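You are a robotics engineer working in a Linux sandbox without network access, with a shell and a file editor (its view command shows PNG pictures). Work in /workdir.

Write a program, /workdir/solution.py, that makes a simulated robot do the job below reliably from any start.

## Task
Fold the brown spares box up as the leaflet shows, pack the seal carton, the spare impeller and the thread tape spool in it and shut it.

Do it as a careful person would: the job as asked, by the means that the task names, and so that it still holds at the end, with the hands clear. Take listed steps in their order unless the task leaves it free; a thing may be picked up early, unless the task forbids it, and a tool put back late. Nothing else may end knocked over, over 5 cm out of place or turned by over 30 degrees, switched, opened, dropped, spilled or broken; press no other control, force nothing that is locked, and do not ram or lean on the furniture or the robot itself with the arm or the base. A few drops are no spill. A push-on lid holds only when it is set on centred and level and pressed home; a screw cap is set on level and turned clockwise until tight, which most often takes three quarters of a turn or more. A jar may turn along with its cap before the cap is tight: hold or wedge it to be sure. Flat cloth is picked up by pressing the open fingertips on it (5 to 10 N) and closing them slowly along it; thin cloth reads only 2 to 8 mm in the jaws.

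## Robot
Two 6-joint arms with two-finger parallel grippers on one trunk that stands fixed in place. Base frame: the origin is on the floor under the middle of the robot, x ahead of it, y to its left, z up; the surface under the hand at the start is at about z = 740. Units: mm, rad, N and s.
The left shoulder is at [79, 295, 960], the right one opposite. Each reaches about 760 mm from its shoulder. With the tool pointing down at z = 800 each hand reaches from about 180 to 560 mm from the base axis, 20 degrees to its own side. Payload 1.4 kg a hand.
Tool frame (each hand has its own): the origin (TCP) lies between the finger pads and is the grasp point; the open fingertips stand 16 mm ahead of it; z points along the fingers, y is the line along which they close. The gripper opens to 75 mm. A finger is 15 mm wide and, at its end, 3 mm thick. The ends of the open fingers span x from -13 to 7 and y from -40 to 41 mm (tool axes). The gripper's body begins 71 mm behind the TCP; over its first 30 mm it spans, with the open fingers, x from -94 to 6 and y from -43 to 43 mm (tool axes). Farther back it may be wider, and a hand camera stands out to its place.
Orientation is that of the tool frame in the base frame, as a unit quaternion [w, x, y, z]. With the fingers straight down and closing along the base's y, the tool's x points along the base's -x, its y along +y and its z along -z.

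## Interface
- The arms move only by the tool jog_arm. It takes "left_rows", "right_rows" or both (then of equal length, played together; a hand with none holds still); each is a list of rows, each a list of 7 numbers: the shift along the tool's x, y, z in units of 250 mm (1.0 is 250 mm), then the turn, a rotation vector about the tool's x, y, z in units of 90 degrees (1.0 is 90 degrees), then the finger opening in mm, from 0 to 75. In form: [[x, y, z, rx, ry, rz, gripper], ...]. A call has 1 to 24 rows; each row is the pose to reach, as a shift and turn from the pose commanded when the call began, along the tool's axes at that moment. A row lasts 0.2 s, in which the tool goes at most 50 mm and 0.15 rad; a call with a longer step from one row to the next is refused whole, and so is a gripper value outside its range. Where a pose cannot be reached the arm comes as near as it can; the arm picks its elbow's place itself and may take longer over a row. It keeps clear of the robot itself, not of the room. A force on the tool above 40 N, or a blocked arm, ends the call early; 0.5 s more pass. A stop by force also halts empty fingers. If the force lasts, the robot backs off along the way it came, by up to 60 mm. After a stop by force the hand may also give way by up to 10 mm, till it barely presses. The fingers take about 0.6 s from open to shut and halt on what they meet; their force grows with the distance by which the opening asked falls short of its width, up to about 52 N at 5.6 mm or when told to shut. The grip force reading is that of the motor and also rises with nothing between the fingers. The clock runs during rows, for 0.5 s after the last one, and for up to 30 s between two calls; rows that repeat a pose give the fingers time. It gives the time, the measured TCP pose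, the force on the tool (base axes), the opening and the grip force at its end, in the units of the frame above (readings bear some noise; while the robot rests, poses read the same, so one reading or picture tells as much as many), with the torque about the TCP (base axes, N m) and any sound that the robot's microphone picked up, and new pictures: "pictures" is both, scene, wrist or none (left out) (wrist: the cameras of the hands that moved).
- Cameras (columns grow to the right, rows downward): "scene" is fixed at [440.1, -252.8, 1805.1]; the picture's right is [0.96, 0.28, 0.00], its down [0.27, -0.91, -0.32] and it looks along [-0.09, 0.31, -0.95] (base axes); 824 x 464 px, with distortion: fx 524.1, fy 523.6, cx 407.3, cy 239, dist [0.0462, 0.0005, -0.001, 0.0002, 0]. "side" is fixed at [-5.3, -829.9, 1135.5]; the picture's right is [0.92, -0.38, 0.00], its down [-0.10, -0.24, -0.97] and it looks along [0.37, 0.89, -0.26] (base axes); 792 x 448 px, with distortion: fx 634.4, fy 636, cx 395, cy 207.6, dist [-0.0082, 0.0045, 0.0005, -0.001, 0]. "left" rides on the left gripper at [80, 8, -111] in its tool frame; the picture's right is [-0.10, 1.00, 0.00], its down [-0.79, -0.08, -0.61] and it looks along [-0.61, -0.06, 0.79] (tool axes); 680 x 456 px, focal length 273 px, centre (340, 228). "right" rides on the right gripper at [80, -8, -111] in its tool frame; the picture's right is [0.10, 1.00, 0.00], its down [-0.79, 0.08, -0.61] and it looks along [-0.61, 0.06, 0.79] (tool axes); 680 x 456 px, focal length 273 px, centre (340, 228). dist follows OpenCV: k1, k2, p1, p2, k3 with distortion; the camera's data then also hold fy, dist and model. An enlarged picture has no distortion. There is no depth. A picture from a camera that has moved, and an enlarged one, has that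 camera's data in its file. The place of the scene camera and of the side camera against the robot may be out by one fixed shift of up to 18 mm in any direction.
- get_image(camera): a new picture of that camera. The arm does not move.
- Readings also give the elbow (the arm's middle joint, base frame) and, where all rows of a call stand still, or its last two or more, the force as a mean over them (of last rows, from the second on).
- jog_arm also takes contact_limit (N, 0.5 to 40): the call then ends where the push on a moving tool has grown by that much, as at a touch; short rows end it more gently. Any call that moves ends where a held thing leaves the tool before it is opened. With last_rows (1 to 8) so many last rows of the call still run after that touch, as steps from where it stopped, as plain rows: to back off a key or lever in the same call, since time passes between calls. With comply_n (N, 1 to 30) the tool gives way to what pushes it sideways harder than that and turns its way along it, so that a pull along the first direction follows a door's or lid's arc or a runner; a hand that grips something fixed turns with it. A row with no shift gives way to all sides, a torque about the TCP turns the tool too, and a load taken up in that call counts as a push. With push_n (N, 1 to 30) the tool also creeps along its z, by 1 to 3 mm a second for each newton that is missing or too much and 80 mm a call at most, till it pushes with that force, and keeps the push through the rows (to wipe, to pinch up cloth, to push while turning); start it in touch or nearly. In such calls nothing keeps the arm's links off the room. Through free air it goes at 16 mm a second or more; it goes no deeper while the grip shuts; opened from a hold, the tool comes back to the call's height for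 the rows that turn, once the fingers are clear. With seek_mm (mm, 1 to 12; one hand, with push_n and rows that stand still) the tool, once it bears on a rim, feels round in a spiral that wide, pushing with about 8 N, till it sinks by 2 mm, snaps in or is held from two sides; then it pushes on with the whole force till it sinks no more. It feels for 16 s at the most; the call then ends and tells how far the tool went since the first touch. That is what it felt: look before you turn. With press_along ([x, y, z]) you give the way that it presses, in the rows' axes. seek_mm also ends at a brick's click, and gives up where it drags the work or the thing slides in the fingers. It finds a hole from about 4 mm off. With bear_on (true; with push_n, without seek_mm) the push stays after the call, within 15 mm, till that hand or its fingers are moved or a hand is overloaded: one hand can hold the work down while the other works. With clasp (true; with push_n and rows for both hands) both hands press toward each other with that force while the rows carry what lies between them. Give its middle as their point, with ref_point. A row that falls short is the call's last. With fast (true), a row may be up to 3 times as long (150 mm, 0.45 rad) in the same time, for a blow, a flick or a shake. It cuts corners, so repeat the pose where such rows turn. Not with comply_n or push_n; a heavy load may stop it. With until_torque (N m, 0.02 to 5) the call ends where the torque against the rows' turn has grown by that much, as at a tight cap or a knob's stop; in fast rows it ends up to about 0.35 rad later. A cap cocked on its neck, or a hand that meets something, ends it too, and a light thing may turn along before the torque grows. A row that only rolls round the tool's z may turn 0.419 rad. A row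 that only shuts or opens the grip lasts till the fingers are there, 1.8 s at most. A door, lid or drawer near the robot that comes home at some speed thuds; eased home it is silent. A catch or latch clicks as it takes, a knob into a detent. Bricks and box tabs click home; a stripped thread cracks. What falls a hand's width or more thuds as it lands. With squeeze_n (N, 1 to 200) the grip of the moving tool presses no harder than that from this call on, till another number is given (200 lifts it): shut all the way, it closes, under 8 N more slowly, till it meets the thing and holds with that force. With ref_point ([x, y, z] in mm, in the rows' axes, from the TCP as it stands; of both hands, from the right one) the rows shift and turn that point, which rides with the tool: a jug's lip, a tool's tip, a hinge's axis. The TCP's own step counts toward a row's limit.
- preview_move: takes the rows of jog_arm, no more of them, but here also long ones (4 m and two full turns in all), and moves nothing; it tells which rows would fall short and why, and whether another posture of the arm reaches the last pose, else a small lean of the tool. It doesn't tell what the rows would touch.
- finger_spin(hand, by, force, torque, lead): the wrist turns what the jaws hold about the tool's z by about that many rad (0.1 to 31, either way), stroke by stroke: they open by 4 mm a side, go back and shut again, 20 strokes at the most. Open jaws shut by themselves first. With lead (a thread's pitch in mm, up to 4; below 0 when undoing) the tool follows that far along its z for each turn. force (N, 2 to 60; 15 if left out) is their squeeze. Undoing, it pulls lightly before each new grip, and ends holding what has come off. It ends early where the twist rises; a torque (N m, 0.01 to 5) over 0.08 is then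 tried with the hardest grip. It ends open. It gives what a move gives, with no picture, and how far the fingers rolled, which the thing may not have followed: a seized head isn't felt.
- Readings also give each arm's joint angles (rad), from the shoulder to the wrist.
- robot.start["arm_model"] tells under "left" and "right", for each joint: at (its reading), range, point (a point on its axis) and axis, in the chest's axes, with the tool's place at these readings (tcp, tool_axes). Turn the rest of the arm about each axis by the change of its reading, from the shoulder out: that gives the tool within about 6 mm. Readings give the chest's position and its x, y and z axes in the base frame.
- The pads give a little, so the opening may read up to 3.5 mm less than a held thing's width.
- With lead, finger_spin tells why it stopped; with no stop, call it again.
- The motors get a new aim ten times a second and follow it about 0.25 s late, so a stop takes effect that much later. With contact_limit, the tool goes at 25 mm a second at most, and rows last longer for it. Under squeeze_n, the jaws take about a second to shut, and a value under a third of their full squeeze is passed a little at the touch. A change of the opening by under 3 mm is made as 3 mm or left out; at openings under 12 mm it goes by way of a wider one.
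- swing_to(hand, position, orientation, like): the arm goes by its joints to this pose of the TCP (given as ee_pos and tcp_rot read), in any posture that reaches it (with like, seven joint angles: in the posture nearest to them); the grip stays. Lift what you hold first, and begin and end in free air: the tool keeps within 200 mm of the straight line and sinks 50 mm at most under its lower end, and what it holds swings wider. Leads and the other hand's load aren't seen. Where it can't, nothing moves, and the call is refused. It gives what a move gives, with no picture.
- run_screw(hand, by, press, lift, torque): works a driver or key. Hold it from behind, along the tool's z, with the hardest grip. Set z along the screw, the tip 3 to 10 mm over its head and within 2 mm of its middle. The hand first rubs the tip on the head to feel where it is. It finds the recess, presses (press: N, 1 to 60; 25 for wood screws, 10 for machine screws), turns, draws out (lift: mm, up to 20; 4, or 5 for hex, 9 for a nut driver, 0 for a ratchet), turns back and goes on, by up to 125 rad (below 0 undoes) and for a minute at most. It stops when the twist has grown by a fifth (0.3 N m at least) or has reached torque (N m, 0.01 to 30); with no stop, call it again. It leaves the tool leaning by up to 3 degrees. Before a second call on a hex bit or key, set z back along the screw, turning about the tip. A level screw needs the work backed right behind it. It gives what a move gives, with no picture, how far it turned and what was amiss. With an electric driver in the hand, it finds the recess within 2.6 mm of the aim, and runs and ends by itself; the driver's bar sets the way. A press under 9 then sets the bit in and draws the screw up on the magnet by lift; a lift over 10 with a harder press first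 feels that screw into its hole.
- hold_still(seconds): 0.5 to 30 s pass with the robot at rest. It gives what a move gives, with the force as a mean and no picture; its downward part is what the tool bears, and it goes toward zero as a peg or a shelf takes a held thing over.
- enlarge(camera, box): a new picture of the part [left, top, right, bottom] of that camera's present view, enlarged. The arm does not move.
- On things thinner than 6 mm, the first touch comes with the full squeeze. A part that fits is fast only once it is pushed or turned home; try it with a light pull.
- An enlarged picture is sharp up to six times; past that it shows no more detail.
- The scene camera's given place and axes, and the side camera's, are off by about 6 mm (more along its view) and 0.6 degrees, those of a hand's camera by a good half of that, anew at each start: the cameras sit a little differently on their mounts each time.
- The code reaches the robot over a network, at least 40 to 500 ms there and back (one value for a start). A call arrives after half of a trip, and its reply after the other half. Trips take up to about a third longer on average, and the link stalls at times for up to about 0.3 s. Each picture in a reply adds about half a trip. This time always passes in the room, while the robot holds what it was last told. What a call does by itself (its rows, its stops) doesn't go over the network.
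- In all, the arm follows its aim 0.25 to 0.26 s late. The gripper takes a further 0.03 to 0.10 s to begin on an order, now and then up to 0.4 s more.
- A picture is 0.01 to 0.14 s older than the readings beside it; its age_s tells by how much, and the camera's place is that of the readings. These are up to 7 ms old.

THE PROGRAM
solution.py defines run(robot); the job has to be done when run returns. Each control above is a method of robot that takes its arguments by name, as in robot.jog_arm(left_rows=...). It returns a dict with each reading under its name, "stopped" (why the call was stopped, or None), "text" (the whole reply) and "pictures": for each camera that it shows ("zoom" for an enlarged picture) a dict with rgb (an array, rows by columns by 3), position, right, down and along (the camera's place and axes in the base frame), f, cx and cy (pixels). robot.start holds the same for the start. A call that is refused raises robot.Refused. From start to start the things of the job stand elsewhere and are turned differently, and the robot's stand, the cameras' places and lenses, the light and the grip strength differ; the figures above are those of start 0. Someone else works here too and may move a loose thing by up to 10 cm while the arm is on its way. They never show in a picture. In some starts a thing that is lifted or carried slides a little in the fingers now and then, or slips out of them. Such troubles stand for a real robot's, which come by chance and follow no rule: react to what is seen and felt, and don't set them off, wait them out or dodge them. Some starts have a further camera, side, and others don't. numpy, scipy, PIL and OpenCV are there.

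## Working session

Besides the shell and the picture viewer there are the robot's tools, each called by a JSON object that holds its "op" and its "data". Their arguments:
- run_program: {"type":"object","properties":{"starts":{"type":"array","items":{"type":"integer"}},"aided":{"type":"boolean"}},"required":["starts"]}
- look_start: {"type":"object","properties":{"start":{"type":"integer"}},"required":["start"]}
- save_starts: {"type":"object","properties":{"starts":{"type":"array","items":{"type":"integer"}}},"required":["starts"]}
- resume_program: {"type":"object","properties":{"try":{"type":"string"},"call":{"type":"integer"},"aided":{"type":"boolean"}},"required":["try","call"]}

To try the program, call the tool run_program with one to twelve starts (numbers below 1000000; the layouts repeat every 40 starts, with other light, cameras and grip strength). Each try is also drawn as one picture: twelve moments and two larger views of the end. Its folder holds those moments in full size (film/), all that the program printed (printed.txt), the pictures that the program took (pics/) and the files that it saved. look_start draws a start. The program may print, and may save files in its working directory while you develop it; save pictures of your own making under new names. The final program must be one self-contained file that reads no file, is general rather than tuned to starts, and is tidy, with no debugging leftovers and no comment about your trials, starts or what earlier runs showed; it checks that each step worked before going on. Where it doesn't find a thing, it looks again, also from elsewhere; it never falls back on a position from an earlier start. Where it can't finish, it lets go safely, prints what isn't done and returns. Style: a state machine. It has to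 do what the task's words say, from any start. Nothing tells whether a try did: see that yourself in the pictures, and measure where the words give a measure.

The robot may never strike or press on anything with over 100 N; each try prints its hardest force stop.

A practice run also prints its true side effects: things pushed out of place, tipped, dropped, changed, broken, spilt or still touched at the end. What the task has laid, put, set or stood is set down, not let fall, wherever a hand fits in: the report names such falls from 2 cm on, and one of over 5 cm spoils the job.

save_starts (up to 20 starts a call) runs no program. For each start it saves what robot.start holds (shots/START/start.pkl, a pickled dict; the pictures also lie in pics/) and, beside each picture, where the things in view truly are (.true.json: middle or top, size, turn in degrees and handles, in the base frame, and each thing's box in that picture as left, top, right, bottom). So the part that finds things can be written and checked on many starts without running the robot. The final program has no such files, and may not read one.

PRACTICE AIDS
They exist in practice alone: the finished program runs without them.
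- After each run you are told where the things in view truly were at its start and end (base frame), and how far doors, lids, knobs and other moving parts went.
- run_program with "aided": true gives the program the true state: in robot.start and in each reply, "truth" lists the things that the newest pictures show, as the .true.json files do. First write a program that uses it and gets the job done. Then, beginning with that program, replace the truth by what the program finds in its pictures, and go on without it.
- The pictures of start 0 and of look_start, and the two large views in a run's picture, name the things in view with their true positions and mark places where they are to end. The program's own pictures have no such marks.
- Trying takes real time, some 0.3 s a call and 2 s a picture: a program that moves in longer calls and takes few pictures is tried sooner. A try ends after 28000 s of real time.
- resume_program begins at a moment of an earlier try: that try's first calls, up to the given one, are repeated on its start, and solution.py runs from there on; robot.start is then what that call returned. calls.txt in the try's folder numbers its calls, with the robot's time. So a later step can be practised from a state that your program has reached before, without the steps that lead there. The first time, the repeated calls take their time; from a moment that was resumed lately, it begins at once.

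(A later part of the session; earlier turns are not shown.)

```bash
cd /workdir && sed -n 1,520p job.py
```

```text
from collections import Counter
from enum import Enum
from itertools import compress, islice, product
from scipy.ndimage import distance_transform_edt
from scipy.sparse import csr_matrix
from scipy.sparse.csgraph import dijkstra
from core import *
from sv import *

# ---------------------------------------------------------------- ways of laying a hand on the box
# A pose is the place of the fingertips and the tool's axes, in the box frame.

FLAT_WIDTH = {'L': 54.7, 'R': 54.7, 'F': 55, 'I': 52.6}
LID = 'LW', 'RW', 'flap', 'lid'


def sin(angle):
    return np.sin(rad(angle))


def cos(angle):
    return np.cos(rad(angle))


def heading(angle):
    return np.array([cos(angle), sin(angle), 0])


def ray(angle):
    return np.array([cos(angle), sin(angle)])


def between(a, b, step):
    """Values from after a up to b, no more than step apart."""
    return np.linspace(a, b, int(abs(b - a) / step) + 2)[1:]


def filled_in(path, count):
    """So many rows from each row of a table to the next."""
    return [row for a, b in zip(path, path[1:]) for row in np.linspace(a, b, count + 1)[1:]]


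def springs_back_to(angle):
    """Where a crease comes to rest after it was held at this angle."""
    return 0.635 * angle - 6


def gap_between(moving, fixed, shifts):
    """How far a convex shape in the plane stays from another one at each of its shifts; less than 0 where they overlap."""
    normals = ray(np.arange(0, 360, 15))
    return (shifts @ normals + (moving @ normals).min(0) - (fixed @ normals).max(0)).max(1)


class Way:
    """One way to do a step: its cost, its telling poses with their finger openings, and the panels it touches."""

    cost, hands, touches = 0, HANDS, ()
    grade = 0       # a way of a higher grade is less sure, and is taken only if no place near by allows a lower one
    rests = both_halves([(62, -50), (62, 50)])      # points that need the bench under them
    held = None     # how many of the poses are taken while the other hand holds the box
    still = None    # how many of the poses are taken before the box goes along with the hand
    outcomes = ()   # crease angles that it may leave behind when it goes wrong
    raised = [(0, 0, 1e4)]      # points of the panels that it moves toward the holding arm
    sweeps = np.zeros((0, 3))   # points that the panels pass on their way up
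    reserved = {}               # for a hand, a tree of the room on the bench that the box has to leave it

    def keys(self):
        raise NotImplementedError


class Across(Way):
    """The jaws across the crease of a panel that lies flat: x runs outward from the crease, w up."""

    SCOOP = -25     # the tilt with which the outer finger gets under a lifted edge

    def __init__(self, name, side, lean, along=0):
        _, point, out, _ = PANELS[name]
        self.name, self.width, self.out = name, FLAT_WIDTH[name], np.array([*out, 0.])
        self.axis = np.cross(self.out, Z)
        self.origin = np.array([*point, 6 * abs(sin(lean))]) + along * self.axis
        self.R = upright(side * self.axis, lean)
        self.outer = np.sign(self.R[:, 1] @ self.out)
        self.cost, self.touches, self.grade = 0.3 * abs(lean), (name,), int(abs(lean) > 20) + int(abs(lean) > 30)
        self.rests = Way.rests + [(self.origin + x * self.out + s * self.axis)[:2] for x in (0, self.width + 8) for s in (-40, 40)]
        self.outcomes = [{name: angle} for angle in (0, 20, 42, 65, 88)]
        self.label = (name, side, lean, along)

    def pose(self, x, w, tilt, y=0):
        """The point that lies y outward of the middle between the tips is at (x, w); the hand tilts inward."""
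        R = turn(self.axis, rad(tilt)) @ self.R
        return self.origin + x * self.out + w * Z - y * self.outer * R[:, 1], R

    def polar(self, radius, angle):
        """The shut fingers lie along the panel."""
        return self.pose(radius * cos(angle), CARD / 2 + radius * sin(angle), angle - 90)

    def scoop_keys(self):
        return [(self.pose(self.width + 14, 40, self.SCOOP, 16), 32), (self.pose(self.width - 8, 6, self.SCOOP, 16), 32)]


class Pinch(Across):
    """The inner finger holds the crease down while the outer one takes the edge up."""

    TILT = 44

    def keys(self):
        return [(self.pose(20, 30, -4), 75), (self.pose(20, 0, -4), 75), (self.pose(0, 3, Pinch.TILT, -26), 52),
                (self.pose(5, 45, 5, -37), 75)]


class Swing(Across):
    """The fingers take the lifted edge by its faces and turn it past upright."""

    FULL, PART = 149, 104

    def __init__(self, name, side, lean, top):
        super().__init__(name, side, lean)
        self.top, self.cost = top, self.cost + 22 * (top == self.PART)
        self.label += (top,)

    def viewing(self):
        return self.pose(-25, 85, 15)

    def keys(self):
        return [*self.scoop_keys(), *[(self.polar(self.width - 14, angle), 3) for angle in between(90, self.top, 35)],
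                (self.polar(self.width + 15, 80), 40), (self.viewing(), 75)]


class Stand(Swing):
    """A pinch and then a swing."""

    def keys(self):
        return Pinch.keys(self) + super().keys()


class Grasp(Way):
    """The fingers take a standing side, ear or wing by its faces from above."""

    GAP = 36

    def __init__(self, name, angles, flip, lean):
        self.name, self.angles, self.touches, self.cost = name, angles, (name, name[0]), 0.3 * abs(lean)
        up = np.array([1. if name[0] == 'R' else -1., 0, 0])
        u, v = {'': (123, 0), 'B': (123, 103), 'F': (123, -103), 'W': (108, 196)}[name[1:]]
        self.point = np.array([up[0] * u, v, CARD / 2])
        self.R = turn(Z, rad(lean)) @ np.array([flip * Y, np.cross(-up, flip * Y), -up]).T
        self.outcomes = [{name: angle} for angle in (-10, 20, 55, 87)]
        self.label = (name, flip, lean)

    def pose(self, back=0, **angles):
        R, t = panel_poses({**self.angles, **angles})[self.name]
        return R @ (self.point - back * self.R[:, 2]) + t, R @ self.R

    def keys(self):
        return [(self.pose(40), self.GAP), (self.pose(), self.GAP)]


class Handle(Grasp):
    """A side by which the box is slid. The shutting jaws may bring it up a little, but never leave it leaning inward."""

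    def __init__(self, name, angles, flip, lean, rise):
        super().__init__(name, {**angles, name: min(angles[name] + rise, 87)}, flip, lean)
        self.rise = max(self.angles[name] - angles[name], 0)
        self.GAP, self.cost = 36 + 1.2 * self.rise, self.cost + self.rise


def handles(names, angles):
    return [Handle(name, angles, flip, lean, rise) for name in names for flip in (1, -1) for lean in (-30, -15, 0, 15, 30, 45, -45)
            for rise in ((0, 11, 22) if angles[name] < 72 else (0,))]


class EarTurn(Grasp):
    """The jaws come down already turned a little; shutting them brings the ear there."""

    SIDE, FIRST, TOP = 87, 22, 148

    def __init__(self, name, angles, flip, lean):
        super().__init__(name, angles, flip, lean)
        outward = np.sign(self.point[1]) * Y
        if self.R[:, 0] @ outward > 0:      # the fingers' slanted edges face the side and may not come down on it
            self.point, self.hands = self.point + 6 * outward, HANDS * bool(self.R[:, 2] @ outward < .01)

    def at(self, angle, back=0):
        return self.pose(back, **{self.name[0]: self.SIDE, self.name: angle})

    def start(self):
        return min(self.angles[self.name] + self.FIRST, max(self.angles[self.name], 45))

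    def first(self, back=0):
        return self.pose(back, **{self.name: self.start()})

    def keys(self):
        turning = [(self.at(angle), 3) for angle in (60, 90, 120, self.TOP)]
        return [(self.first(40), 62), (self.first(), 62), *turning, (self.at(80, 40), 24)]


class Fold(Grasp):
    """The fingers take a wing or the flap of the raised lid by its faces and turn it about its crease."""

    POINTS = {'LW': (-113, 204), 'RW': (113, 204), 'flap': (0, 272)}

    def __init__(self, name, angles, flip, lean):
        out, is_flap = np.array([*PANELS[name][2], 0.]), name == 'flap'
        along = flip * np.cross(Z, out)
        self.name, self.angles, self.cost = name, angles, 0.15 * abs(lean)
        self.point = np.array([*self.POINTS[name], CARD / 2])
        self.R = turn(Z, rad(flip * lean)) @ np.array([along, np.cross(-out, along), -out]).T
        self.ahead, self.top, self.dip = (8, 124, 18) if is_flap else (35, 149, 0)
        self.touches = LID[:4 if is_flap else 3 if angles['flap'] < 15 else 2]
        self.outcomes = [{name: angle} for angle in (0, 20, 42, 65, 88)]
        self.label = (name, flip, lean)

    def start(self):
        return min(self.angles[self.name] + self.ahead, max(self.angles[self.name], 60))

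    def at(self, angle, back=0):
        """The lid dips while the flap goes over, or the hand would have to lie level."""
        return self.pose(back, **{self.name: angle, 'B': self.angles['B'] - np.interp(angle, [75, self.top], [0, self.dip])})

    def keys(self):
        turning = [(self.at(angle), 3) for angle in between(self.start(), self.top, 35)]
        return [(self.at(self.start(), 60), 75), (self.at(self.start()), 75), *turning, (self.at(springs_back_to(self.top), 60), 75)]


class WallGrasp(Way):
    """The fingers take the finished front wall by its faces."""

    GAP, touches = 36, ('F', 'T', 'I', 'LF', 'RF')

    def __init__(self, u, flip, lean):
        self.tip, self.R, self.cost = np.array([u, -63, 38.]), upright(flip * X, lean), 0.2 * abs(lean)
        self.label = ('wall', u, flip, lean)

    def pose(self, back=0):
        return self.tip - back * self.R[:, 2], self.R

    def keys(self):
        return [(self.pose(45), self.GAP), (self.pose(), self.GAP)]


class Tip(WallGrasp):
    """The box is tipped over onto its back wall, which lies on the bench and so comes to stand against the ears."""

    TOP, REST, still = 89, 40, 2
    rests = Way.rests + both_halves([(62, 125)])
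    outcomes = [dict(base=base, B=wall) for base, wall in ((0, 0), (0, 20), (0, REST), (35, 35), (55, 55), (75, 75))]
    sweeps = np.vstack([[(u, 66.5 - 141 * cos(a), 141 * sin(a)) for u in (-90, 0, 90) for a in range(23, 114, 15)],
                        *[outline_of(panel_points({'B': a}, LID), 60) for a in (17, 34, 50)]])

    def __init__(self, u, flip, lean, start):
        super().__init__(u, flip, lean)
        self.tip, self.start = self.tip - 8 * Z, start

    def at(self, angle, back=0):
        R, t = panel_poses({'base': angle})['base']
        return R @ (self.tip - back * self.R[:, 2]) + t, R @ self.R

    def pose(self, back=0):
        return self.at(self.start, back)

    def keys(self):
        return super().keys() + [(self.at(angle), 10) for angle in np.linspace(0, self.TOP, 4)] + [(self.at(0, 60), 75)]


def wall_grasps(kind=WallGrasp, *more):
    return [kind(flip * u, flip, lean, *more) for flip in (1, -1) for u in (0, 45) for lean in (-15, 0, 18, 33, 44)]


class Shut(Way):
    """The jaws straddle the lid's far crease. The rear finger pushes the lid over, the front one bends the flap inward."""

    # the angles of the back wall and of the lid, the hand's tilt toward the front, the opening
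    RAISE = np.array([(88, 0, -35, 75), (90, 12, -40, 75)])
    CLOSE = np.array([(90, 12, -40, 75), (90, 12, -40, 56), (90, 12, -31, 46), (90, 12, -21, 34), (90, 13, -19, 32), (90, 44, 12, 32),
                      (89, 74, 40, 32), (90, 74, 25, 44), (90, 76, 5, 58), (90, 93, 0, 60)], float)
    REACH, touches, held = 31, ('lid', 'flap', 'LW', 'RW', 'F', 'T', 'I', 'LF', 'RF'), 4
    SHUT = dict(B=88, lid=94, flap=86)
    outcomes = [dict(B=wall, lid=lid, flap=72) for wall, lid in ((22, 0), (50, 0), (55, 20), (60, 45), (84, 62), (87, 80))] + [SHUT]

    def __init__(self, angles, side, lean, u):
        self.start, self.u, self.cost = (angles['B'], angles['lid'], -35, 75), u, 0.3 * abs(lean) + 0.1 * abs(u)
        self.R, self.lower = upright(side * X, lean), 6 * abs(sin(lean))
        self.rear = np.sign(self.R[1, 1])
        self.raised = panel_points({**angles, 'B': 90, 'lid': 12}, self.touches[:4])
        slack = np.clip(.85 * angles['lid'] - 3, 0, 42) * np.array([-1, 1, 0, 0])       # a lid that is bent already keeps the wall back
        self.RAISE, self.CLOSE = self.RAISE + slack, self.CLOSE + slack * (np.arange(len(self.CLOSE)) < 5)[:, None]
        self.CLOSE[5, 1:3] += np.clip(angles['lid'] - 26, 0, 22)
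        self.label = ('shut', side, lean, u)

    def at(self, wall, lid, tilt, gap, back=0):
        R, t = panel_poses({'B': wall, 'lid': lid})['lid']
        tool, slope = turn(X, rad(tilt)) @ self.R, turn(X, rad(max(wall + lid, 90 + tilt)))
        crease, up = R @ [self.u, 244.5, CARD / 2] + t, turn(X, rad(tilt))[:, 2]
        rear_tip = crease - slope @ [0, self.REACH, CARD / 2] + (self.lower + back) * up
        return rear_tip - self.rear * gap / 2 * tool[:, 1], tool

    def push(self, wall, lid, tilt, gap):
        """The force that turns the lid, and that which keeps the jaws from riding up over the crease."""
        return 1.2 * turn(X, rad(wall + lid))[:, 2] - np.interp(gap, [34, 46], [2.5, 0]) * turn(X, rad(tilt))[:, 2]

    def keys(self):
        return [(self.at(*self.start, 70), 75), *[(self.at(*k), k[3]) for k in (self.start, *self.CLOSE[[0, 4, 5, 6, 9]])],
                (self.at(*self.CLOSE[-1], 60), 75)]


class PressShut(Shut):
    """The flap is in; the lid only has to go down."""

    def keys(self):
        return [(self.at(*self.CLOSE[-2], 50), 75), (self.at(*self.CLOSE[-1]), 60)]


class Hold(Way):
    """Both fingertips press the blank on the bench, somewhere along its middle line."""

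    GAP = 70

    def __init__(self, v, direction, lean):
        self.tip = np.array([0, v, CARD + 6 * abs(sin(lean))])
        self.R, self.cost = upright(heading(direction), lean), 0.15 * abs(lean)
        self.rests = Way.rests + [(self.tip + y * self.R[:, 1])[:2] for y in (-45, 45)]
        self.label = ('hold', v, direction, lean)

    def pose(self, up=0):
        return self.tip + up * Z, self.R

    def keys(self):
        return [(self.pose(30), self.GAP), (self.pose(), self.GAP)]


def holds(*spots):
    return [Hold(v, direction, lean) for v in spots for direction in range(0, 360, 30) for lean in (-15, 0, 20, 36)]


class Roll(Across):
    """The front wall: it is raised by its inner wall, its top crease is broken, and its inner wall is rolled over."""

    # the wall's angle, that of both top creases together, the push inward and downward
    RISE = np.array([(0, 65, 0, 0), (15, 58, 5, 1), (35, 45, 5, 2.5), (60, 30, 4, 3), (86, 15, 2.5, 4)])
    # the outer fingertip's height, the hand's tilt, the opening, the push inward and downward
    TUCK = np.array([(48, -40, 75, 3.5, 0), (48, -40, 50, 3, .5), (47, -20, 48, 2, 2), (43, 0, 46, 1, 3), (29, 0, 40, 0, 3.5), (9, 0, 36, 0, 3)])
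    RAISED, FLAT, LOW, TOP, AGAIN = 48, 10, 22, 100, (85, 37)      # angles of the wall and of its top while the top crease is broken
    LOCKED = dict(F=89.6, T=81, I=98.4)

    def __init__(self, side, lean):
        super().__init__('F', side, lean)
        self.inner = Across('I', side, lean)
        self.touches = 'F', 'T', 'I', 'LF', 'RF'
        self.outcomes = [dict(zip('FTI', angles)) for angles in (
            (0, 0, 20), (25, 2, 22), (50, 2, 22), (22, 52, 20), (18, 75, 32), (50, 55, 25), (55, 60, 55))] + [self.LOCKED]

    def by_inner_wall(self, wall, bend, radius):
        """The jaws hold the inner wall, their tips so far from its crease."""
        tips = 55 * ray(wall) + 6.9 * ray(wall + min(bend / 2, 10)) + radius * ray(wall + bend) + [0, 1.5]
        return self.pose(*tips, wall + bend - 90)

    def deep(self, wall, top, back=0):
        """The jaws hold the inner wall and the wall's top as one; their tips lie just short of the top crease."""
        return self.pose(*(55 * ray(wall) + (back + 1) * ray(wall + top) + [0, 1.5]), wall + top - 90)

    def behind(self, wall, off=0, back=0):
        """The jaws are wide open, the outer finger lies behind the wall's top."""
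        tilt = np.interp(wall, [40, 80], [-25, self.TUCK[0, 1]])
        top = 55.5 * ray(wall) + 1.5 * ray(wall - 90) + [off, 1.5]
        tip = top - np.interp(wall, [25, 60], [6, 9]) * ray(max(wall, 90 + tilt)) + back * ray(90 + tilt)
        return self.pose(*tip, tilt, 37.5)

    def astride(self, height, tilt, gap):
        """The outer finger keeps the wall upright, the inner one bears on the inner wall."""
        return self.pose(2.5 + tilt / 40, height, tilt, gap / 2)

    def keys(self):
        return [*self.inner.scoop_keys(), (self.by_inner_wall(*self.RISE[-1, :2], 38), 3),
                (self.deep(self.RAISED, self.FLAT, 80), 75), (self.deep(self.LOW, self.TOP), 3), (self.deep(*self.AGAIN), 3),
                (self.behind(30, 10, 60), 75), (self.behind(30), 75),
                *[(self.astride(*k[:3]), k[2]) for k in self.TUCK[[0, 3]]], *[(self.astride(w, 0, 40), 40) for w in (7, 80)]]


class Take:
    """The jaws round a part; the direction of the hand's camera is in the part's frame."""

    def __init__(self, direction, lean):
        self.direction, self.lean = direction, lean
        self.tip = 6 * abs(sin(lean)) * Z - 8 * sin(lean) * heading(direction)      # their low corners by the part's middle
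        self.R = upright(heading(direction), lean)

    def pose(self, place, up=0):
        return turn(Z, place[2]) @ self.tip + [*place[:2], BENCH + up], turn(Z, place[2]) @ self.R


class Put(Way):
    """A part is lowered where it and the fingers have the most room, and is then edged over the floor toward its slot."""

    WALLS = np.array([(-85, -58), (85, 63)])
    SHIFTS = np.mgrid[-10:11:2, -24:25:2].reshape(2, -1).T
    ABOVE, touches = 73, ('L', 'R', 'F', 'T', 'I', 'LF', 'RF', 'LB', 'RB')

    def __init__(self, part, direction, lean, reserved, others):
        self.take, self.gap = Take(direction, lean), part.width + 8
        self.hands, self.reserved = list(reserved), reserved
        shut, spots = self.fingers(part.width, 61), part.slot + self.SHIFTS
        final = np.clip(part.slot, self.WALLS[0] - shut.min((0, 1)), self.WALLS[1] - shut.max((0, 1)))
        moving = np.vstack([*self.fingers(self.gap - 4, 61), part.body[:, :2]])
        to_walls = np.minimum(spots + moving.min(0) - self.WALLS[0], self.WALLS[1] - spots - moving.max(0)).min(1)
        to_parts = np.min([to_walls] + [gap_between(shape, fixed, spots) for fixed in others
                                        for shape in (*self.fingers(self.gap, 24), part.body[:, :2])], 0)
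        costs = 3 * (8 - to_walls).clip(0) + 2 * (6 - to_parts).clip(0) + 99 * (to_walls < 5)
        costs += .1 * np.abs(spots - final).sum(1)
        best = np.argmin(costs)
        self.spot, self.final = np.array([*spots[best], 0]), np.array([*final, 0])
        self.cost = costs[best] + np.abs(final - part.slot) @ [1.2, .7] + .1 * abs(lean)
        self.grade = min(int(self.cost / 20), 2)
        self.fits = to_walls[best] >= 5 and abs(final[0] - part.slot[0]) < 2 and abs(final[1] - part.slot[1]) < 14
        self.label = (part.name, direction, lean, self.spot[:2], self.final[:2], round(to_walls[best], 1), round(to_parts[best], 1))

    def fingers(self, gap, height):
        """Each finger up to a height, as seen from above."""
        finger = (hand_points(gap)[:4 * len(FINGER)] - TIP * Z).reshape(2, -1, 3) @ self.take.R.T + self.take.tip + CARD * Z
        return finger[:, finger[0, :, 2] < height, :2]

    def pose(self, up=0, spot=None):
        return self.take.pose(self.spot if spot is None else spot, CARD + up - BENCH)

    def keys(self):
        return [(self.pose(self.ABOVE), self.gap), (self.pose(), self.gap)]


def place_frames(places):
    """Rotations and shifts of box frames from rows of x, y and yaw."""
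    c, s, zero = np.cos(places[:, 2]), np.sin(places[:, 2]), np.zeros(len(places))
    return np.stack([c, -s, zero, s, c, zero, zero, zero, zero + 1], -1).reshape(-1, 3, 3), np.c_[places[:, :2], zero + BENCH]


# ---------------------------------------------------------------- where to do a step

class Planner:
    """Finds a hand and a way for a step, a place for the box at which there is one, and a route to that place."""

    AXES = np.arange(220, 680, 20), np.arange(-380, 580, 20), rad(np.arange(0, 360, 10))
    CORNER, VOXEL, VOXELS = np.array([-100, -800, BENCH]), 8, (140, 200, 48)
    LEVER = np.array([1, 1, 170])       # a turn of one radian counts as so many millimetres

    def __init__(self, rig, scout):
        self.rig, self.belief, self.scout = rig, rig.belief, scout
        self.resting = {hand: arm.chain.surface(arm.chain.solve(*rig.REST[hand]), 75, KEPT_CLEAR) for hand, arm in rig.arms.items()}
        self.field = self.things = None
        self.chosen, self.failed = [], []       # hands with their ways
        self.barred = []                        # places to which no hand can slide the box from where it is

    def note_failure(self):
        self.failed, self.chosen = self.failed + self.chosen, []

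    def failures(self, hand, way):
        """How often much the same way has gone wrong."""
        return sum(hand == h and np.linalg.norm(way.tips[0] - w.tips[0]) < 25 and np.trace(way.turns[0].T @ w.turns[0]) > 2.98 for h, w in self.failed)

    def voxels(self, points):
        cells = np.clip((points - self.CORNER) / self.VOXEL + .5, 0, np.array(self.VOXELS) - 1).astype(int)
        return tuple(np.moveaxis(cells, -1, 0))

    def map_room(self):
        """Maps how far each point lies from the robot's trunk and from the things on the bench."""
        empty, self.things = np.ones(self.VOXELS, bool), cKDTree(np.vstack([self.CORNER, *self.rig.obstacles.values()]))
        empty[self.voxels(self.things.data)] = False
        points = np.moveaxis(np.indices(self.VOXELS), 0, -1) * self.VOXEL + self.CORNER
        self.field = np.minimum(distance_transform_edt(empty) * self.VOXEL, trunk_distance(points))

    def room(self, points, places):
        """How far points that go with the box stay from all else."""
        R, t = place_frames(places)
        return self.field[self.voxels(points @ R.transpose(0, 2, 1) + t[:, None])].min(1)

    def on_bench(self, places, points):
        """How far points that go with the box stay within the bench's near edges."""
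        R, t = place_frames(places)
        return ((R[:, :2, :2] @ np.transpose(points)).min(2) + t[:, :2] - self.scout.bench[0]).min(1)

    def free(self, places):
        """How much room the box has at these places; too little where it would not lie safely on the bench."""
        points = panel_points(self.belief.angles())
        points = np.vstack([points[::60], outline_of(points), outline_of(points[points[:, 2] < 12], 20)])
        return np.minimum(self.on_bench(places, PANELS['base'][3] + PANELS['B'][3]) + 46, self.room(points, places))

    def distance_from(self, tree, places):
        """How far the box at these places stays from some points, up to 40 mm."""
        R, t = place_frames(places)
        points = panel_points(self.belief.angles())[::11] @ R.transpose(0, 2, 1) + t[:, None]
        return tree.query(points, distance_upper_bound=40)[0].min(1)

    def clear_of_box(self, ways):
        """Those ways in which the hand keeps off the panels that it is not to touch."""
        angles, trees, kept = self.belief.angles(), {}, []
        for way in ways:
            if way.touches not in trees:
                points = panel_points(angles, [name for name in NAMES if name not in way.touches])
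                trees[way.touches] = cKDTree(np.vstack([points[points[:, 2] > 12], [0, 0, 1e4]]))
            poses, way.gaps = zip(*way.keys())
            way.tips, way.turns = map(np.array, zip(*poses))
            hands = np.array([(hand_points(gap) - TIP * Z) @ R.T + tip for (tip, R), gap in zip(poses, way.gaps)])
            way.points, way.while_held = hands.reshape(-1, 3), hands[:way.held].reshape(-1, 3)
            room = trees[way.touches].query(hands[:way.still], distance_upper_bound=20)[0].min()
            if room > 6 and hands[:, -len(HAND_BODY):, 2].min() > 10:
                way.penalty = way.cost + 20 - min(room, 20)
                heights = way.points[:, 2]
                way.outline = np.vstack([way.sweeps] + [outline_of(way.points[heights < top]) for top in (heights.min() + 25, 125, 999)
                                                        if top > heights.min()])
                kept.append(way)
        return kept

    def pair(self, ways, holding):
        """Notes for each way which holds leave it room."""
        for way in ways:
            tree = cKDTree(way.while_held)
            way.holds = np.array([tree.query(hold.points[::3], distance_upper_bound=30)[0].min() > 22 for hold in holding], bool)

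    def joints(self, hand, way, places):
        R, t = place_frames(places)
        q, slack = self.rig.arms[hand].chain.inverse(way.tips @ R.transpose(0, 2, 1) + t[:, None], R[:, None] @ way.turns,
                                                     self.belief.offsets(hand))
        return q, slack.min(1)
```

```bash
cd /workdir && sed -n 520,1010p job.py
```

```text
        return q, slack.min(1)

    def reaches(self, hand, ways, places, wanted):
        """For each way and place, whether the hand gets there."""
        good = np.zeros((len(ways), len(places)), bool)
        for row, way in zip(good, ways):
            allowed = hand in way.hands and self.failures(hand, way) < 2
            left = np.flatnonzero(allowed & (self.on_bench(places, way.rests) > 100 * wanted - 5))
            left = left[self.joints(hand, way, places[left])[1] > wanted]
            left = left[self.room(way.outline, places[left]) > 8 + 70 * wanted]
            row[left] = hand not in way.reserved or self.distance_from(way.reserved[hand], places[left]) > 11 + 70 * wanted
        return good

    def ranked(self, hand, ways, place, avoid, wanted):
        """The ways that this hand can take at a place, the best first, each with its worth and the arm's joints."""
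        trees = self.things, cKDTree(avoid)
        tried = [(way, *self.joints(hand, way, place)) for way, good in zip(ways, self.reaches(hand, ways, place, wanted)) if good[0]]
        tried = [(min(100 * slack[0], 30) - way.penalty - 15 * self.failures(hand, way), way, q[0]) for way, q, slack in tried]
        for worth, way, q in sorted(tried, key=lambda entry: -entry[0])[:20]:
            room = min(self.rig.clearance(hand, k, gap, trees, False) for k, gap in zip(q, way.gaps))
            if room > 8 + 70 * wanted + 6 * self.failures(hand, way):
                yield worth + min(room - 30, 0), way, q

    def at(self, place, ways, holding, wanted):
        """The working hand, its way and the other hand's hold; or None."""
        place, choices = np.atleast_2d(place), []
        (R,), (t,) = place_frames(place)
        for hand in HANDS:
            for worth, way, q in islice(self.ranked(hand, ways, place, self.resting[other(hand)], wanted), 3):
                if not holding:
                    choices.append((worth, hand, way, None))
                    continue
                swept = np.vstack([self.rig.arms[hand].chain.surface(k, gap, KEPT_CLEAR) for k, gap in zip(q[:way.held], way.gaps)])
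                raised, holder = cKDTree(way.raised @ R.T + t), self.rig.arms[other(hand)].chain
                fitting = ((min(worth, hold_worth), hand, way, hold)
                           for hold_worth, hold, k in self.ranked(other(hand), list(compress(holding, way.holds)), place, swept, wanted)
                           if raised.query(holder.surface(k[-1], 10), distance_upper_bound=20)[0].min() > 14)
                choices += islice(fitting, 3)
        return max(choices, key=lambda choice: choice[0])[1:] if choices else None

    def change(self, start, goal):
        change = goal - start
        change[..., 2] = (change[..., 2] + np.pi) % (2 * np.pi) - np.pi
        return change

    def standing_sides(self):
        return [name for name in 'LR' if self.belief.angles()[name] > 48]

    def routes(self):
        """The cost of sliding the box to each place of a grid, and each one's forerunner. Only a side can turn it."""
        here, turns = self.belief.x[Belief.BOX], (-1, 0, 1) if self.standing_sides() else (0,)
        self.grid = np.stack(np.meshgrid(*self.AXES, indexing='ij'), -1).reshape(-1, 3) + [0, 0, here[2]]
        room, shape = self.free(self.grid), [len(axis) for axis in self.AXES]
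        reached = np.min([np.linalg.norm(self.grid[:, :2] - arm.chain.foot[:2], axis=1) for arm in self.rig.arms.values()], 0) < 640
        distance = np.linalg.norm(self.change(here, self.grid) * self.LEVER, axis=1)
        usable = reached & (room >= np.minimum(self.free(here[None])[0] + distance / 8 - 4, 14))
        for place in self.barred:
            usable &= np.linalg.norm(self.change(self.grid, place) * self.LEVER, axis=1) > 24
        cells, index = np.indices(shape).reshape(3, -1).T, np.arange(len(room))
        near = np.flatnonzero(usable & (distance < 45) & np.isin((cells[:, 2] + 1) % shape[2] - 1, turns))
        links = [(np.full(len(near), len(room)), near, distance[near] + 1)]
        for step in product((-1, 0, 1), (-1, 0, 1), turns):
            to = np.ravel_multi_index((cells + step).T, shape, mode=('clip', 'clip', 'wrap'))
            keep = usable & usable[to] & (to != index)
            length = np.linalg.norm(self.change(self.grid[keep], self.grid[to[keep]]) * self.LEVER, axis=1)
            links.append((index[keep], to[keep], length * np.interp(room[to[keep]], [10, 35], [3, 1])))
        source, target, cost = map(np.concatenate, zip(*links))
        graph = csr_matrix((cost, (source, target)), (len(room) + 1,) * 2)
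        cost, before = dijkstra(graph, indices=len(room), return_predecessors=True)
        return np.where(room > 16, cost[:-1], np.inf), before

    def station(self, ways, holding, wanted, farthest=np.inf):
        """A route to the nearest place at which one of the ways can be taken, or None."""
        cost, before = self.routes()
        order = np.argsort(cost)[:(cost < farthest).sum()]
        failed, tries = np.full((1, 3), 1e4), np.full((len(HANDS), len(ways)), 40)
        for cells in np.array_split(order, len(order) // 1000 + 1):
            likely = np.array([self.reaches(hand, ways, self.grid[cells], wanted) for hand in HANDS])
            for hand, works in zip(HANDS, likely) if holding else ():
                left = np.flatnonzero(works.any(0))
                held = self.reaches(other(hand), holding, self.grid[cells[left]], wanted)
                works[:, left] &= np.array([way.holds for way in ways]) @ held
            for cell, works in zip(cells, np.moveaxis(likely, -1, 0)):
                if not (tries[works] > 0).any() or np.linalg.norm(self.change(self.grid[cell], failed) * self.LEVER, axis=1).min() < 38:
                    continue
                if self.at(self.grid[cell], ways, holding, wanted):
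                    route = [cell]
                    while before[route[0]] < len(self.grid):
                        route.insert(0, before[route[0]])
                    return list(self.grid[route])
                failed, tries = np.vstack([failed, self.grid[cell]]), tries - works
        return None

    def surest(self, ways, holding):
        """The ways up to the lowest grade for which a place is near enough."""
        for grade in sorted({way.grade for way in ways})[:-1]:
            surer = [way for way in ways if way.grade <= grade]
            if self.station(surer, holding, .16, 420):
                return surer
        return ways

    def path(self, goal):
        """Places on the straight way from where the box is to the goal."""
        start = self.belief.x[Belief.BOX]
        change = self.change(start, goal)
        return start + np.linspace(0, 1, int(np.linalg.norm(change * self.LEVER) / 14) + 2)[:, None] * change

    def carrier(self, route):
        """The farthest place of a route to which one hand can slide the box, with that hand and its hold; or None."""
        angles, changes = self.belief.angles(), self.change(self.belief.x[Belief.BOX], np.array(route)) * self.LEVER
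        by_side = handles(self.standing_sides(), angles)
        if np.linalg.norm(changes[-1]) < 3:
            holding = []
        elif not by_side or len(self.barred) > 3 and angles['F'] < 80 and abs(changes[0, 2]) < 3:
            holding, route = self.clear_of_box(holds(25)), route[:1] if by_side else route
        else:
            holding = self.clear_of_box(by_side)
        for goal in route[::-1]:
            path = self.path(goal)
            room = self.free(path)
            if goal is not route[0] and room.min() < min(room[0] - 5, 12):
                continue
            tried = [(hand, way, *self.joints(hand, way, path)) for hand in HANDS for way in holding]
            tried = [(way.penalty + 15 * self.failures(hand, way) - min(100 * slack.min(), 30), hand, way, q) for hand, way, q, slack in tried
                     if slack.min() > .08 and self.room(way.outline, path).min() > 13]
            for _, hand, way, q in sorted(tried, key=lambda entry: entry[0])[:12]:
                trees = self.things, cKDTree(self.resting[other(hand)])
                if min(self.rig.clearance(hand, k, way.GAP, trees, False) for k in q[::3, 1]) > 12:
                    self.chosen = [(hand, way)]
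                    return goal, hand, way
        self.barred.append(route[0])
        return None


# ---------------------------------------------------------------- the steps

class Carrier:
    """Picks the parts up from the bench and sets them down on it."""

    ABOVE, LEANS = 58, (-25, -12, 0, 15, 25, 35, 44)

    def __init__(self, rig, scout, planner):
        self.rig, self.scout, self.planner = rig, scout, planner
        self.failed = []        # hands with the poses at which they did not get or set down a part

    def note(self, *args, **options):
        pass

    def trees(self, hand, part, with_box=True):
        """All that a hand has to keep clear of while it handles a part."""
        R, t = self.rig.belief.box()
        things = [points for name, points in self.rig.obstacles.items() if name != part.name]
        things += [panel_points(self.rig.belief.angles()) @ R.T + t] * with_box
        return cKDTree(np.vstack(things)), cKDTree(self.planner.resting[other(hand)])

    def worth(self, hand, poses, gap, trees):
        """How easily a hand gets to these poses; 0 if it does not."""
        q, slack = self.rig.arms[hand].chain.inverse(*map(np.array, zip(*poses)), self.rig.belief.offsets(hand))
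        room = slack.min() > .03 and min(self.rig.clearance(hand, k, gap, trees, False) for k in q)
        (tip, R), *_ = poses
        failures = sum(hand == h and np.linalg.norm(tip - t) < 25 and np.trace(R.T @ turned) > 2.8 for h, t, turned in self.failed)
        return (min(100 * slack.min(), 25) + 1.5 * min(room, 20)) * (room > 6) * max(1 - failures / 2, 0)

    def takes(self, hand, part, place, leans, trees, crosswise=False):
        """The ways in which a hand can take a part at a place, the best first."""
        takes = [Take(direction, lean) for lean in leans for direction in range(0, 360, 15 if part.is_round else 90 if crosswise else 180)]
        worth = [self.worth(hand, [take.pose(place), take.pose(place, self.ABOVE)], 75, trees) for take in takes]
        order = np.argsort([.3 * abs(take.lean) - w for take, w in zip(takes, worth)])
        return [takes[i] for i in order if worth[i]]

    def room_needed(self, part, lean):
        """For each hand that can take a part, at least once the box is out of its way, a tree of the room that this takes."""
        needed = {}
        for with_box, hand in product((True, False), HANDS):
            if hand not in needed and (takes := self.takes(hand, part, part.place, [lean], self.trees(hand, part, with_box))):
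                chain = self.rig.arms[hand].chain
                joints = [chain.inverse(*takes[0].pose(part.place, up))[0] for up in (0, self.ABOVE)]
                needed[hand] = cKDTree(np.vstack([chain.surface(q, 75) for q in joints]))
        return needed

    def confirm(self, hand, part):
        """Looks from the hand whether the part still lies where it was."""
        before = part.place
        if part not in self.scout.spot_parts(self.rig.glance(hand)):
            self.scout.put_down(part, None)
            raise Trouble(f'the {part.name} is not where it was')
        if np.linalg.norm((part.place - before) * [1, 1, 50]) > 25:
            raise Trouble(f'the {part.name} has been moved')

    def straddle(self, hand, part, take):
        """Sets the open fingertips on the bench, on both sides of a part's middle."""
        rig, (tip, R) = self.rig, take.pose(part.place)
        rig.move(hand, dict(tip=tip + 35 * Z, R=R), dict(tip=tip + 5 * Z, step=8))
        rig.settle(hand, 2)
        rig.touch_down(hand)
        for _ in range(2):
            here = rig.tip(hand)[0]
            place = self.scout.sight(part, rig.glance(hand), tip[2] - here[2])
            off = np.zeros(3) if place is None else (tip - here + place - part.place) * [1, 1, 0]
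            self.note('  straddle', here - tip, place is not None, off @ R)
            if abs(off @ np.cross(R[:, 1], Z)) < 4 or np.linalg.norm(off) > 25:
                break
            rig.shift(hand, 10 * Z, off)
            rig.touch_down(hand)

    def pick(self, hand, part, take):
        rig, arm = self.rig, self.rig.arms[hand]
        rig.park(other(hand))
        self.failed.append((hand, *take.pose(part.place)))      # until it has worked
        rig.travel(hand, *take.pose(part.place, self.ABOVE), 75)
        self.confirm(hand, part)
        self.straddle(hand, part, take)
        rig.move(hand, dict(grip=0, rows=7), squeeze_n=rig.PART_SQUEEZE)
        place, (tip, R) = part.place, take.pose(part.place)
        self.note(' picked', part.name, place[:2], take.direction, take.lean, hand=hand, truth=True)
        self.scout.put_down(part, None)
        if not -9 < arm.gap - np.ptp(part.corners @ heading(take.direction + 90)) < 4:
            raise Trouble(f'the {part.name} is not between the fingers')
        arm.load = (part.points(place) - tip) @ R + TIP * Z
        rig.move(hand, dict(tip=tip + 34 * Z, step=10))
        self.still_holds(hand, part)
        self.failed.pop()

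    def still_holds(self, hand, part):
        if self.rig.arms[hand].gap < 25:
            raise Trouble(f'the {part.name} has slipped out of the fingers')

    def release(self, hand, gap, up):
        arm = self.rig.arms[hand]
        arm.grip, arm.load = arm.gap, None
        self.rig.move(hand, dict(grip=gap), dict(rows=3), squeeze_n=200)
        self.rig.move(hand, dict(tip=self.rig.tip(hand)[0] + up * Z, step=10))

    def set_down(self, hand, part, take, place):
        self.failed.append((hand, *take.pose(place)))
        self.rig.travel(hand, *take.pose(place, 34), 0)
        self.still_holds(hand, part)
        self.rig.move(hand, dict(tip=take.pose(place, 6)[0], step=8))
        self.rig.touch_down(hand)
        self.release(hand, 75, self.ABOVE)
        self.scout.put_down(part, place)
        self.confirm(hand, part)
        self.failed.pop()

    def move_aside(self, part):
        """Lays a part far to the right, where it is out of the way and handy to pack; False if no hand can take it."""
        for each in self.scout.parts:
            self.scout.locate(each)
        (x0, y0), (x1, y1) = self.scout.bench
        spots = np.mgrid[y0 + 100:y1 - 100:25, max(x0 + 70, 290):x1 - 55:25].reshape(2, -1).T[:, ::-1]
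        for hand in HANDS[::-1]:
            trees, foot = self.trees(hand, part), self.rig.arms[hand].chain.foot
            takes = self.takes(hand, part, part.place, self.LEANS, trees, True)
            for spot in spots[trees[0].query(np.insert(spots, 2, BENCH, axis=1))[0] > 75] if takes else ():
                for take, swerve in product(takes[:4], (0, 45, -45, 90, -90)):
                    place = np.array([*spot, np.arctan2(*(foot[:2] - spot)[::-1]) + rad(swerve - take.direction)])
                    if all(self.worth(hand, [t.pose(place), t.pose(place, self.ABOVE)], 75, trees) > 42
                           for t in (take, Take(take.direction * part.is_round, 15))):
                        self.note('aside', hand, part.name, place[:2])
                        self.pick(hand, part, take)
                        self.set_down(hand, part, take, place)
                        return True
        return False

    def pull(self, part):
        """Hooks the shut fingertips into a part that lies too far off and draws it nearer."""
        rig, hand = self.rig, self.scout.nearer_hand(part.points(part.place).mean(0))
        trees, home = self.trees(hand, part), unit([*rig.arms[hand].chain.foot[:2] - part.place[:2], 0])

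        def tips(R):
            tip = np.array([*part.place[:2], BENCH + part.height - 4]) - (part.catch(-home) + 9) * home + 2 * R[:, 0] * [1, 1, 0]
            return tip + 40 * Z + 25 * home, tip, tip + 90 * home, tip + 100 * home + 50 * Z

        turns = [upright(home, lean) @ turn(Z, rad(roll)) for lean in (36, 42, 48, 54, 60) for roll in (-90, 90, -65, 65)]
        worth = [min(self.worth(hand, [(tip, R) for tip in tips(R)], 0, trees), 45) for R in turns]
        if not max(worth):
            raise Trouble(f'the {part.name} is out of reach')
        R = turns[np.argmax(worth)]
        rig.park(other(hand))
        rig.travel(hand, tips(R)[0], R, 75)
        self.confirm(hand, part)
        _, hooked, nearer, off = tips(R)
        rig.move(hand, dict(tip=hooked + 16 * Z, grip=0, rows=5))
        rig.settle(hand, 2)
        rig.move(hand, dict(tip=hooked, step=3), dict(force=-2 * Z, rows=2), dict(tip=nearer, force=home - 2 * Z, step=4),
                 dict(force=0 * Z, rows=2), dict(tip=nearer + 20 * Z, step=4), dict(tip=off, step=10), dict(grip=75, rows=3))
        self.note(' pulled', part.name, np.argmax(worth), hand=hand, truth=True)
        self.scout.put_down(part, None)
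        self.scout.spot_parts(rig.glance(hand))

    def clear_away(self):
        """Moves aside that part which lies most in the way; False if there is none left."""
        loose = [part for part in self.scout.parts if part.place is not None and part.spot is None and not part.moved_aside]
        for part in sorted(loose, key=lambda part: np.linalg.norm(part.place[:2] - (400, 50))):
            part.moved_aside = True
            if self.move_aside(part):
                return True
        return False


class Folder:
    """The steps that are done on the box."""

    def __init__(self, rig, scout):
        self.rig, self.belief, self.scout, self.planner = rig, rig.belief, scout, Planner(rig, scout)
        self.carrier = Carrier(rig, scout, self.planner)
        self.outcomes = ()
        self.tight = []     # sides that may be in a wing's way

    def note(self, *args, **options):
        pass

    def leg(self, pose, **options):
        R, t = self.belief.box()
        return dict(tip=R @ pose[0] + t, R=R @ pose[1], **options)

    def local(self, point):
        R, t = self.belief.box()
        return (point - t) @ R

    def miss(self, hand, pose):
        """How far the fingertips are from a pose, in the box frame."""
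        return self.local(self.rig.tip(hand)[0]) - pose[0]

    def insist(self, hand, pose, direction):
        """Pushes harder along a direction of the box frame while a crease holds the fingertips back; gives by how much."""
        force, extra = self.rig.arms[hand].force, 0
        for _ in range(4):
            short = -self.miss(hand, pose) @ direction
            if short < 1.5 or extra > 3.5:
                break
            extra = min(extra + .3 + .2 * short, 4)
            self.rig.move(hand, dict(force=force + extra * self.belief.box()[0] @ direction, rows=2), dict())
        return extra

    def approach(self, hand, pose, grip):
        """Goes to a pose by the box and looks at it from there."""
        self.rig.travel(hand, **self.leg(pose), grip=grip)
        before = self.belief.x[Belief.BOX].copy()
        self.check(hand)
        if np.linalg.norm(self.planner.change(before, self.belief.x[Belief.BOX]) * Planner.LEVER) > 22:
            raise Trouble('the box has been moved')

    def check(self, hand, guesses=({},)):
        if not self.belief.explain([self.rig.glance(hand)], guesses):
            raise Trouble('the box does not look as expected')

    def has_card(self, hand):
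        return 1 < self.rig.arms[hand].gap < 5

    def prepare(self, ways, holding=()):
        """Chooses how to do a step, having first slid the box to where it can be done."""
        planner, self.outcomes = self.planner, ()
        planner.chosen, planner.barred = [], []
        wanted, all_ways, holding = len(holding), planner.clear_of_box(ways), planner.clear_of_box(holding)
        if not all_ways or wanted and not holding:
            raise Trouble('the box leaves the hand no room')
        planner.pair(all_ways, holding)
        for count in range(18):
            self.scout.spot_parts(self.rig.overview())
            planner.map_room()
            ways = planner.surest(all_ways, holding) if count % 6 == 0 else ways
            here, margins = self.belief.x[Belief.BOX], (.07, .14, .22) if count else (.12,)
            choice = next(filter(None, (planner.at(here, ways, holding, margin) for margin in margins)), None)
            if choice:
                self.note('plan', choice[0], choice[1].label, choice[2] and choice[2].label)
                self.rig.park(other(choice[0]))
                self.outcomes = choice[1].outcomes
                planner.chosen = [(hand, way) for hand, way in zip((choice[0], other(choice[0])), choice[1:]) if way]
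                return choice
            route = planner.station(ways, holding, .22) or planner.station(ways, holding, .14)
            if not route and self.carrier.clear_away():
                continue
            route = route or planner.station(ways, holding, .09)
            if route and (slide := planner.carrier(route)):
                self.slide(*slide)
                planner.barred = []
            elif not route and planner.failed:
                planner.failed = []
            elif not route:
                break
        raise Trouble('there is no place at which the hands reach the box')

    def slide(self, goal, hand, way):
        """Slides the box over the bench: by a standing side, or under two fingertips while it is flat."""
        rig, by_side = self.rig, isinstance(way, Grasp)
        self.note('slide', hand, way.label, goal[:2], deg(goal[2]))
        self.rig.park(other(hand))
        if by_side:
            self.approach(hand, way.pose(40), way.GAP)
            way.angles[way.name] = 87 if way.angles['F'] > 80 else min(self.belief.angles()[way.name] + way.rise, 87)
            rig.move(hand, self.leg(way.pose(), step=10), dict(grip=0, rows=5))
            if not self.has_card(hand):
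                raise Trouble('the side is not between the fingers')
        else:
            self.hold(hand, way, 5)
        rows, path = [], self.planner.path(goal)
        force = 0 * Z if by_side else 2 * unit([*(path[-1] - path[0])[:2], 0]) - 5 * Z
        for place in path[1:]:
            self.belief.x[Belief.BOX] = place
            rows += rig.line(hand, **self.leg(way.pose()), force=force)
        rig.play(hand, rows)
        if by_side:
            rig.move(hand, dict(rows=2), dict(grip=way.GAP - 6, rows=4), self.leg(way.pose(45)), dict(grip=75, rows=2))
            self.belief.box_nudged(way.rise / 2, way.rise / 8)
        else:
            rig.move(hand, dict(rows=2), dict(force=-2 * Z, rows=4))
            self.let_go(hand, way)
        self.measure(hand)

    def ease_out(self, name):
        hand, way, _ = self.prepare(handles([name], self.belief.angles()))
        self.slide(self.belief.x[Belief.BOX].copy(), hand, way)

    def hold(self, hand, way, press=12):
        self.approach(hand, way.pose(30), way.GAP)
        self.rig.move(hand, self.leg(way.pose(6)), self.leg(way.pose(-2), step=3))
        self.rig.move(hand, self.leg(way.pose(), force=-press * Z))
        self.belief.box_nudged(4, 1)

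    def let_go(self, hand, way):
        self.rig.move(hand, dict(force=0 * Z), self.leg(way.pose(30)))
        self.belief.box_nudged(3, 1)

    def measure(self, hand, spread=8, otherwise=(), **expected):
        """Looks how far the creases stand after a step that may also have nudged the box."""
        self.belief.expect(spread, **expected)
        self.belief.box_nudged()
        self.check(hand, [{}, *otherwise])
        self.note(' seen', {n: f'{self.belief.angles()[n]:.0f}+-{self.belief.spread(n):.1f}' for n in expected}, truth=True)

    def pinch(self, hand, way):
        """Lifts the edge of a flat panel so that it stays off the bench."""
        rig, arm, width, tilt = self.rig, self.rig.arms[hand], way.width, -4
        gap = width + 7
        middle = width + 4.5 - gap / 2

        def tilting_moment():
            moment = arm.moment - np.cross(TIP * arm.pose[1][:, 2] / 1000, arm.felt)
            return -moment @ self.belief.box()[0] @ way.axis

        def rolled(tilt):
            pose = way.pose(middle - gap / 2, 3, tilt, -gap / 2)
            return self.leg(pose, force=-7 / max(np.hypot(*pose[1][:2, 2]), .44) * Z, point=-way.outer * gap / 2 * Y)

        self.approach(hand, way.pose(middle, 30, tilt), 75)
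        rig.move(hand, self.leg(way.pose(middle, 8, tilt), grip=gap, rows=3), self.leg(way.pose(middle, -1.5, tilt), step=3))
        rig.move(hand, self.leg(way.pose(middle, 1, tilt), force=-16 * Z))
        for count in range(16):     # until both fingertips bear
            outer_bears = tilting_moment() <= -.004 * gap
            if count and not outer_bears:
                break
            tilt += .5 if outer_bears else -2
            rig.move(hand, self.leg(way.pose(middle, 1, tilt), rows=2))
        moments = [tilting_moment()]  # dev
        tilt -= .5 * (tilting_moment() > .1)
        rig.move(hand, self.leg(way.pose(middle, 1, tilt), rows=2))
        moments += [tilting_moment()]  # dev
        rig.move(hand, dict(grip=width - 10, rows=8), squeeze_n=9 * arm.eased)      # less than makes the inner finger slide
        moments += [tilting_moment()]  # dev
        gap, middle = arm.gap, (self.local(rig.tip(hand)[0]) - way.origin) @ way.out - 2
        gaps, level = [gap], tilt  # dev
        for goal, step in ((6, 1.2), (20, 3), (32, 3), (Pinch.TILT, 4)):
            if arm.gap < width - 8:
                break
            rig.move(hand, *map(rolled, between(tilt, goal, step)))
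            tilt = goal
            gaps.append(arm.gap)  # dev
        else:
            rig.dwell(6)
        self.note('pinched', way.label[1:3], way.name, level, count, round(arm.eased, 2), *moments, gaps, truth=True)
        if tilt > 20:
            rig.move(hand, *map(rolled, between(tilt, 20, 5)))
        arm.grip = arm.gap
        rig.move(hand, dict(grip=75, force=0 * Z, rows=3), self.leg(way.pose(middle - gap / 2, 25, min(tilt, 15), -37)),
                 self.leg(way.pose(5, 45, 5, -37)), squeeze_n=200)
        likely = np.interp(tilt, [20, 32, Pinch.TILT], [0, 7, 18])
        self.measure(hand, 5, [{way.name: 18 * (likely < 10)}], **{way.name: likely})

    def scoop(self, hand, way):
        """Gets the outer finger under a lifted edge and shuts the jaws; gives how far from the crease the tips are."""
        rig, tilt, angle = self.rig, way.SCOOP, self.belief.angles()[way.name]
        edge_x, edge_w = way.width * cos(angle), way.width * sin(angle)
        depth = min((edge_w - 5) / cos(tilt), 20)
        x, w, radius = edge_x + depth * sin(tilt), edge_w - depth * cos(tilt), way.width - depth

        def outer_tip(x, w, **options):
            return self.leg(way.pose(x, w, tilt, 16), **options)

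        self.approach(hand, way.pose(x + 22, edge_w + 20, tilt, 16), 32)
        rig.move(hand, outer_tip(x + 10, w + 4, step=8), outer_tip(x + 6, w, step=4))
```

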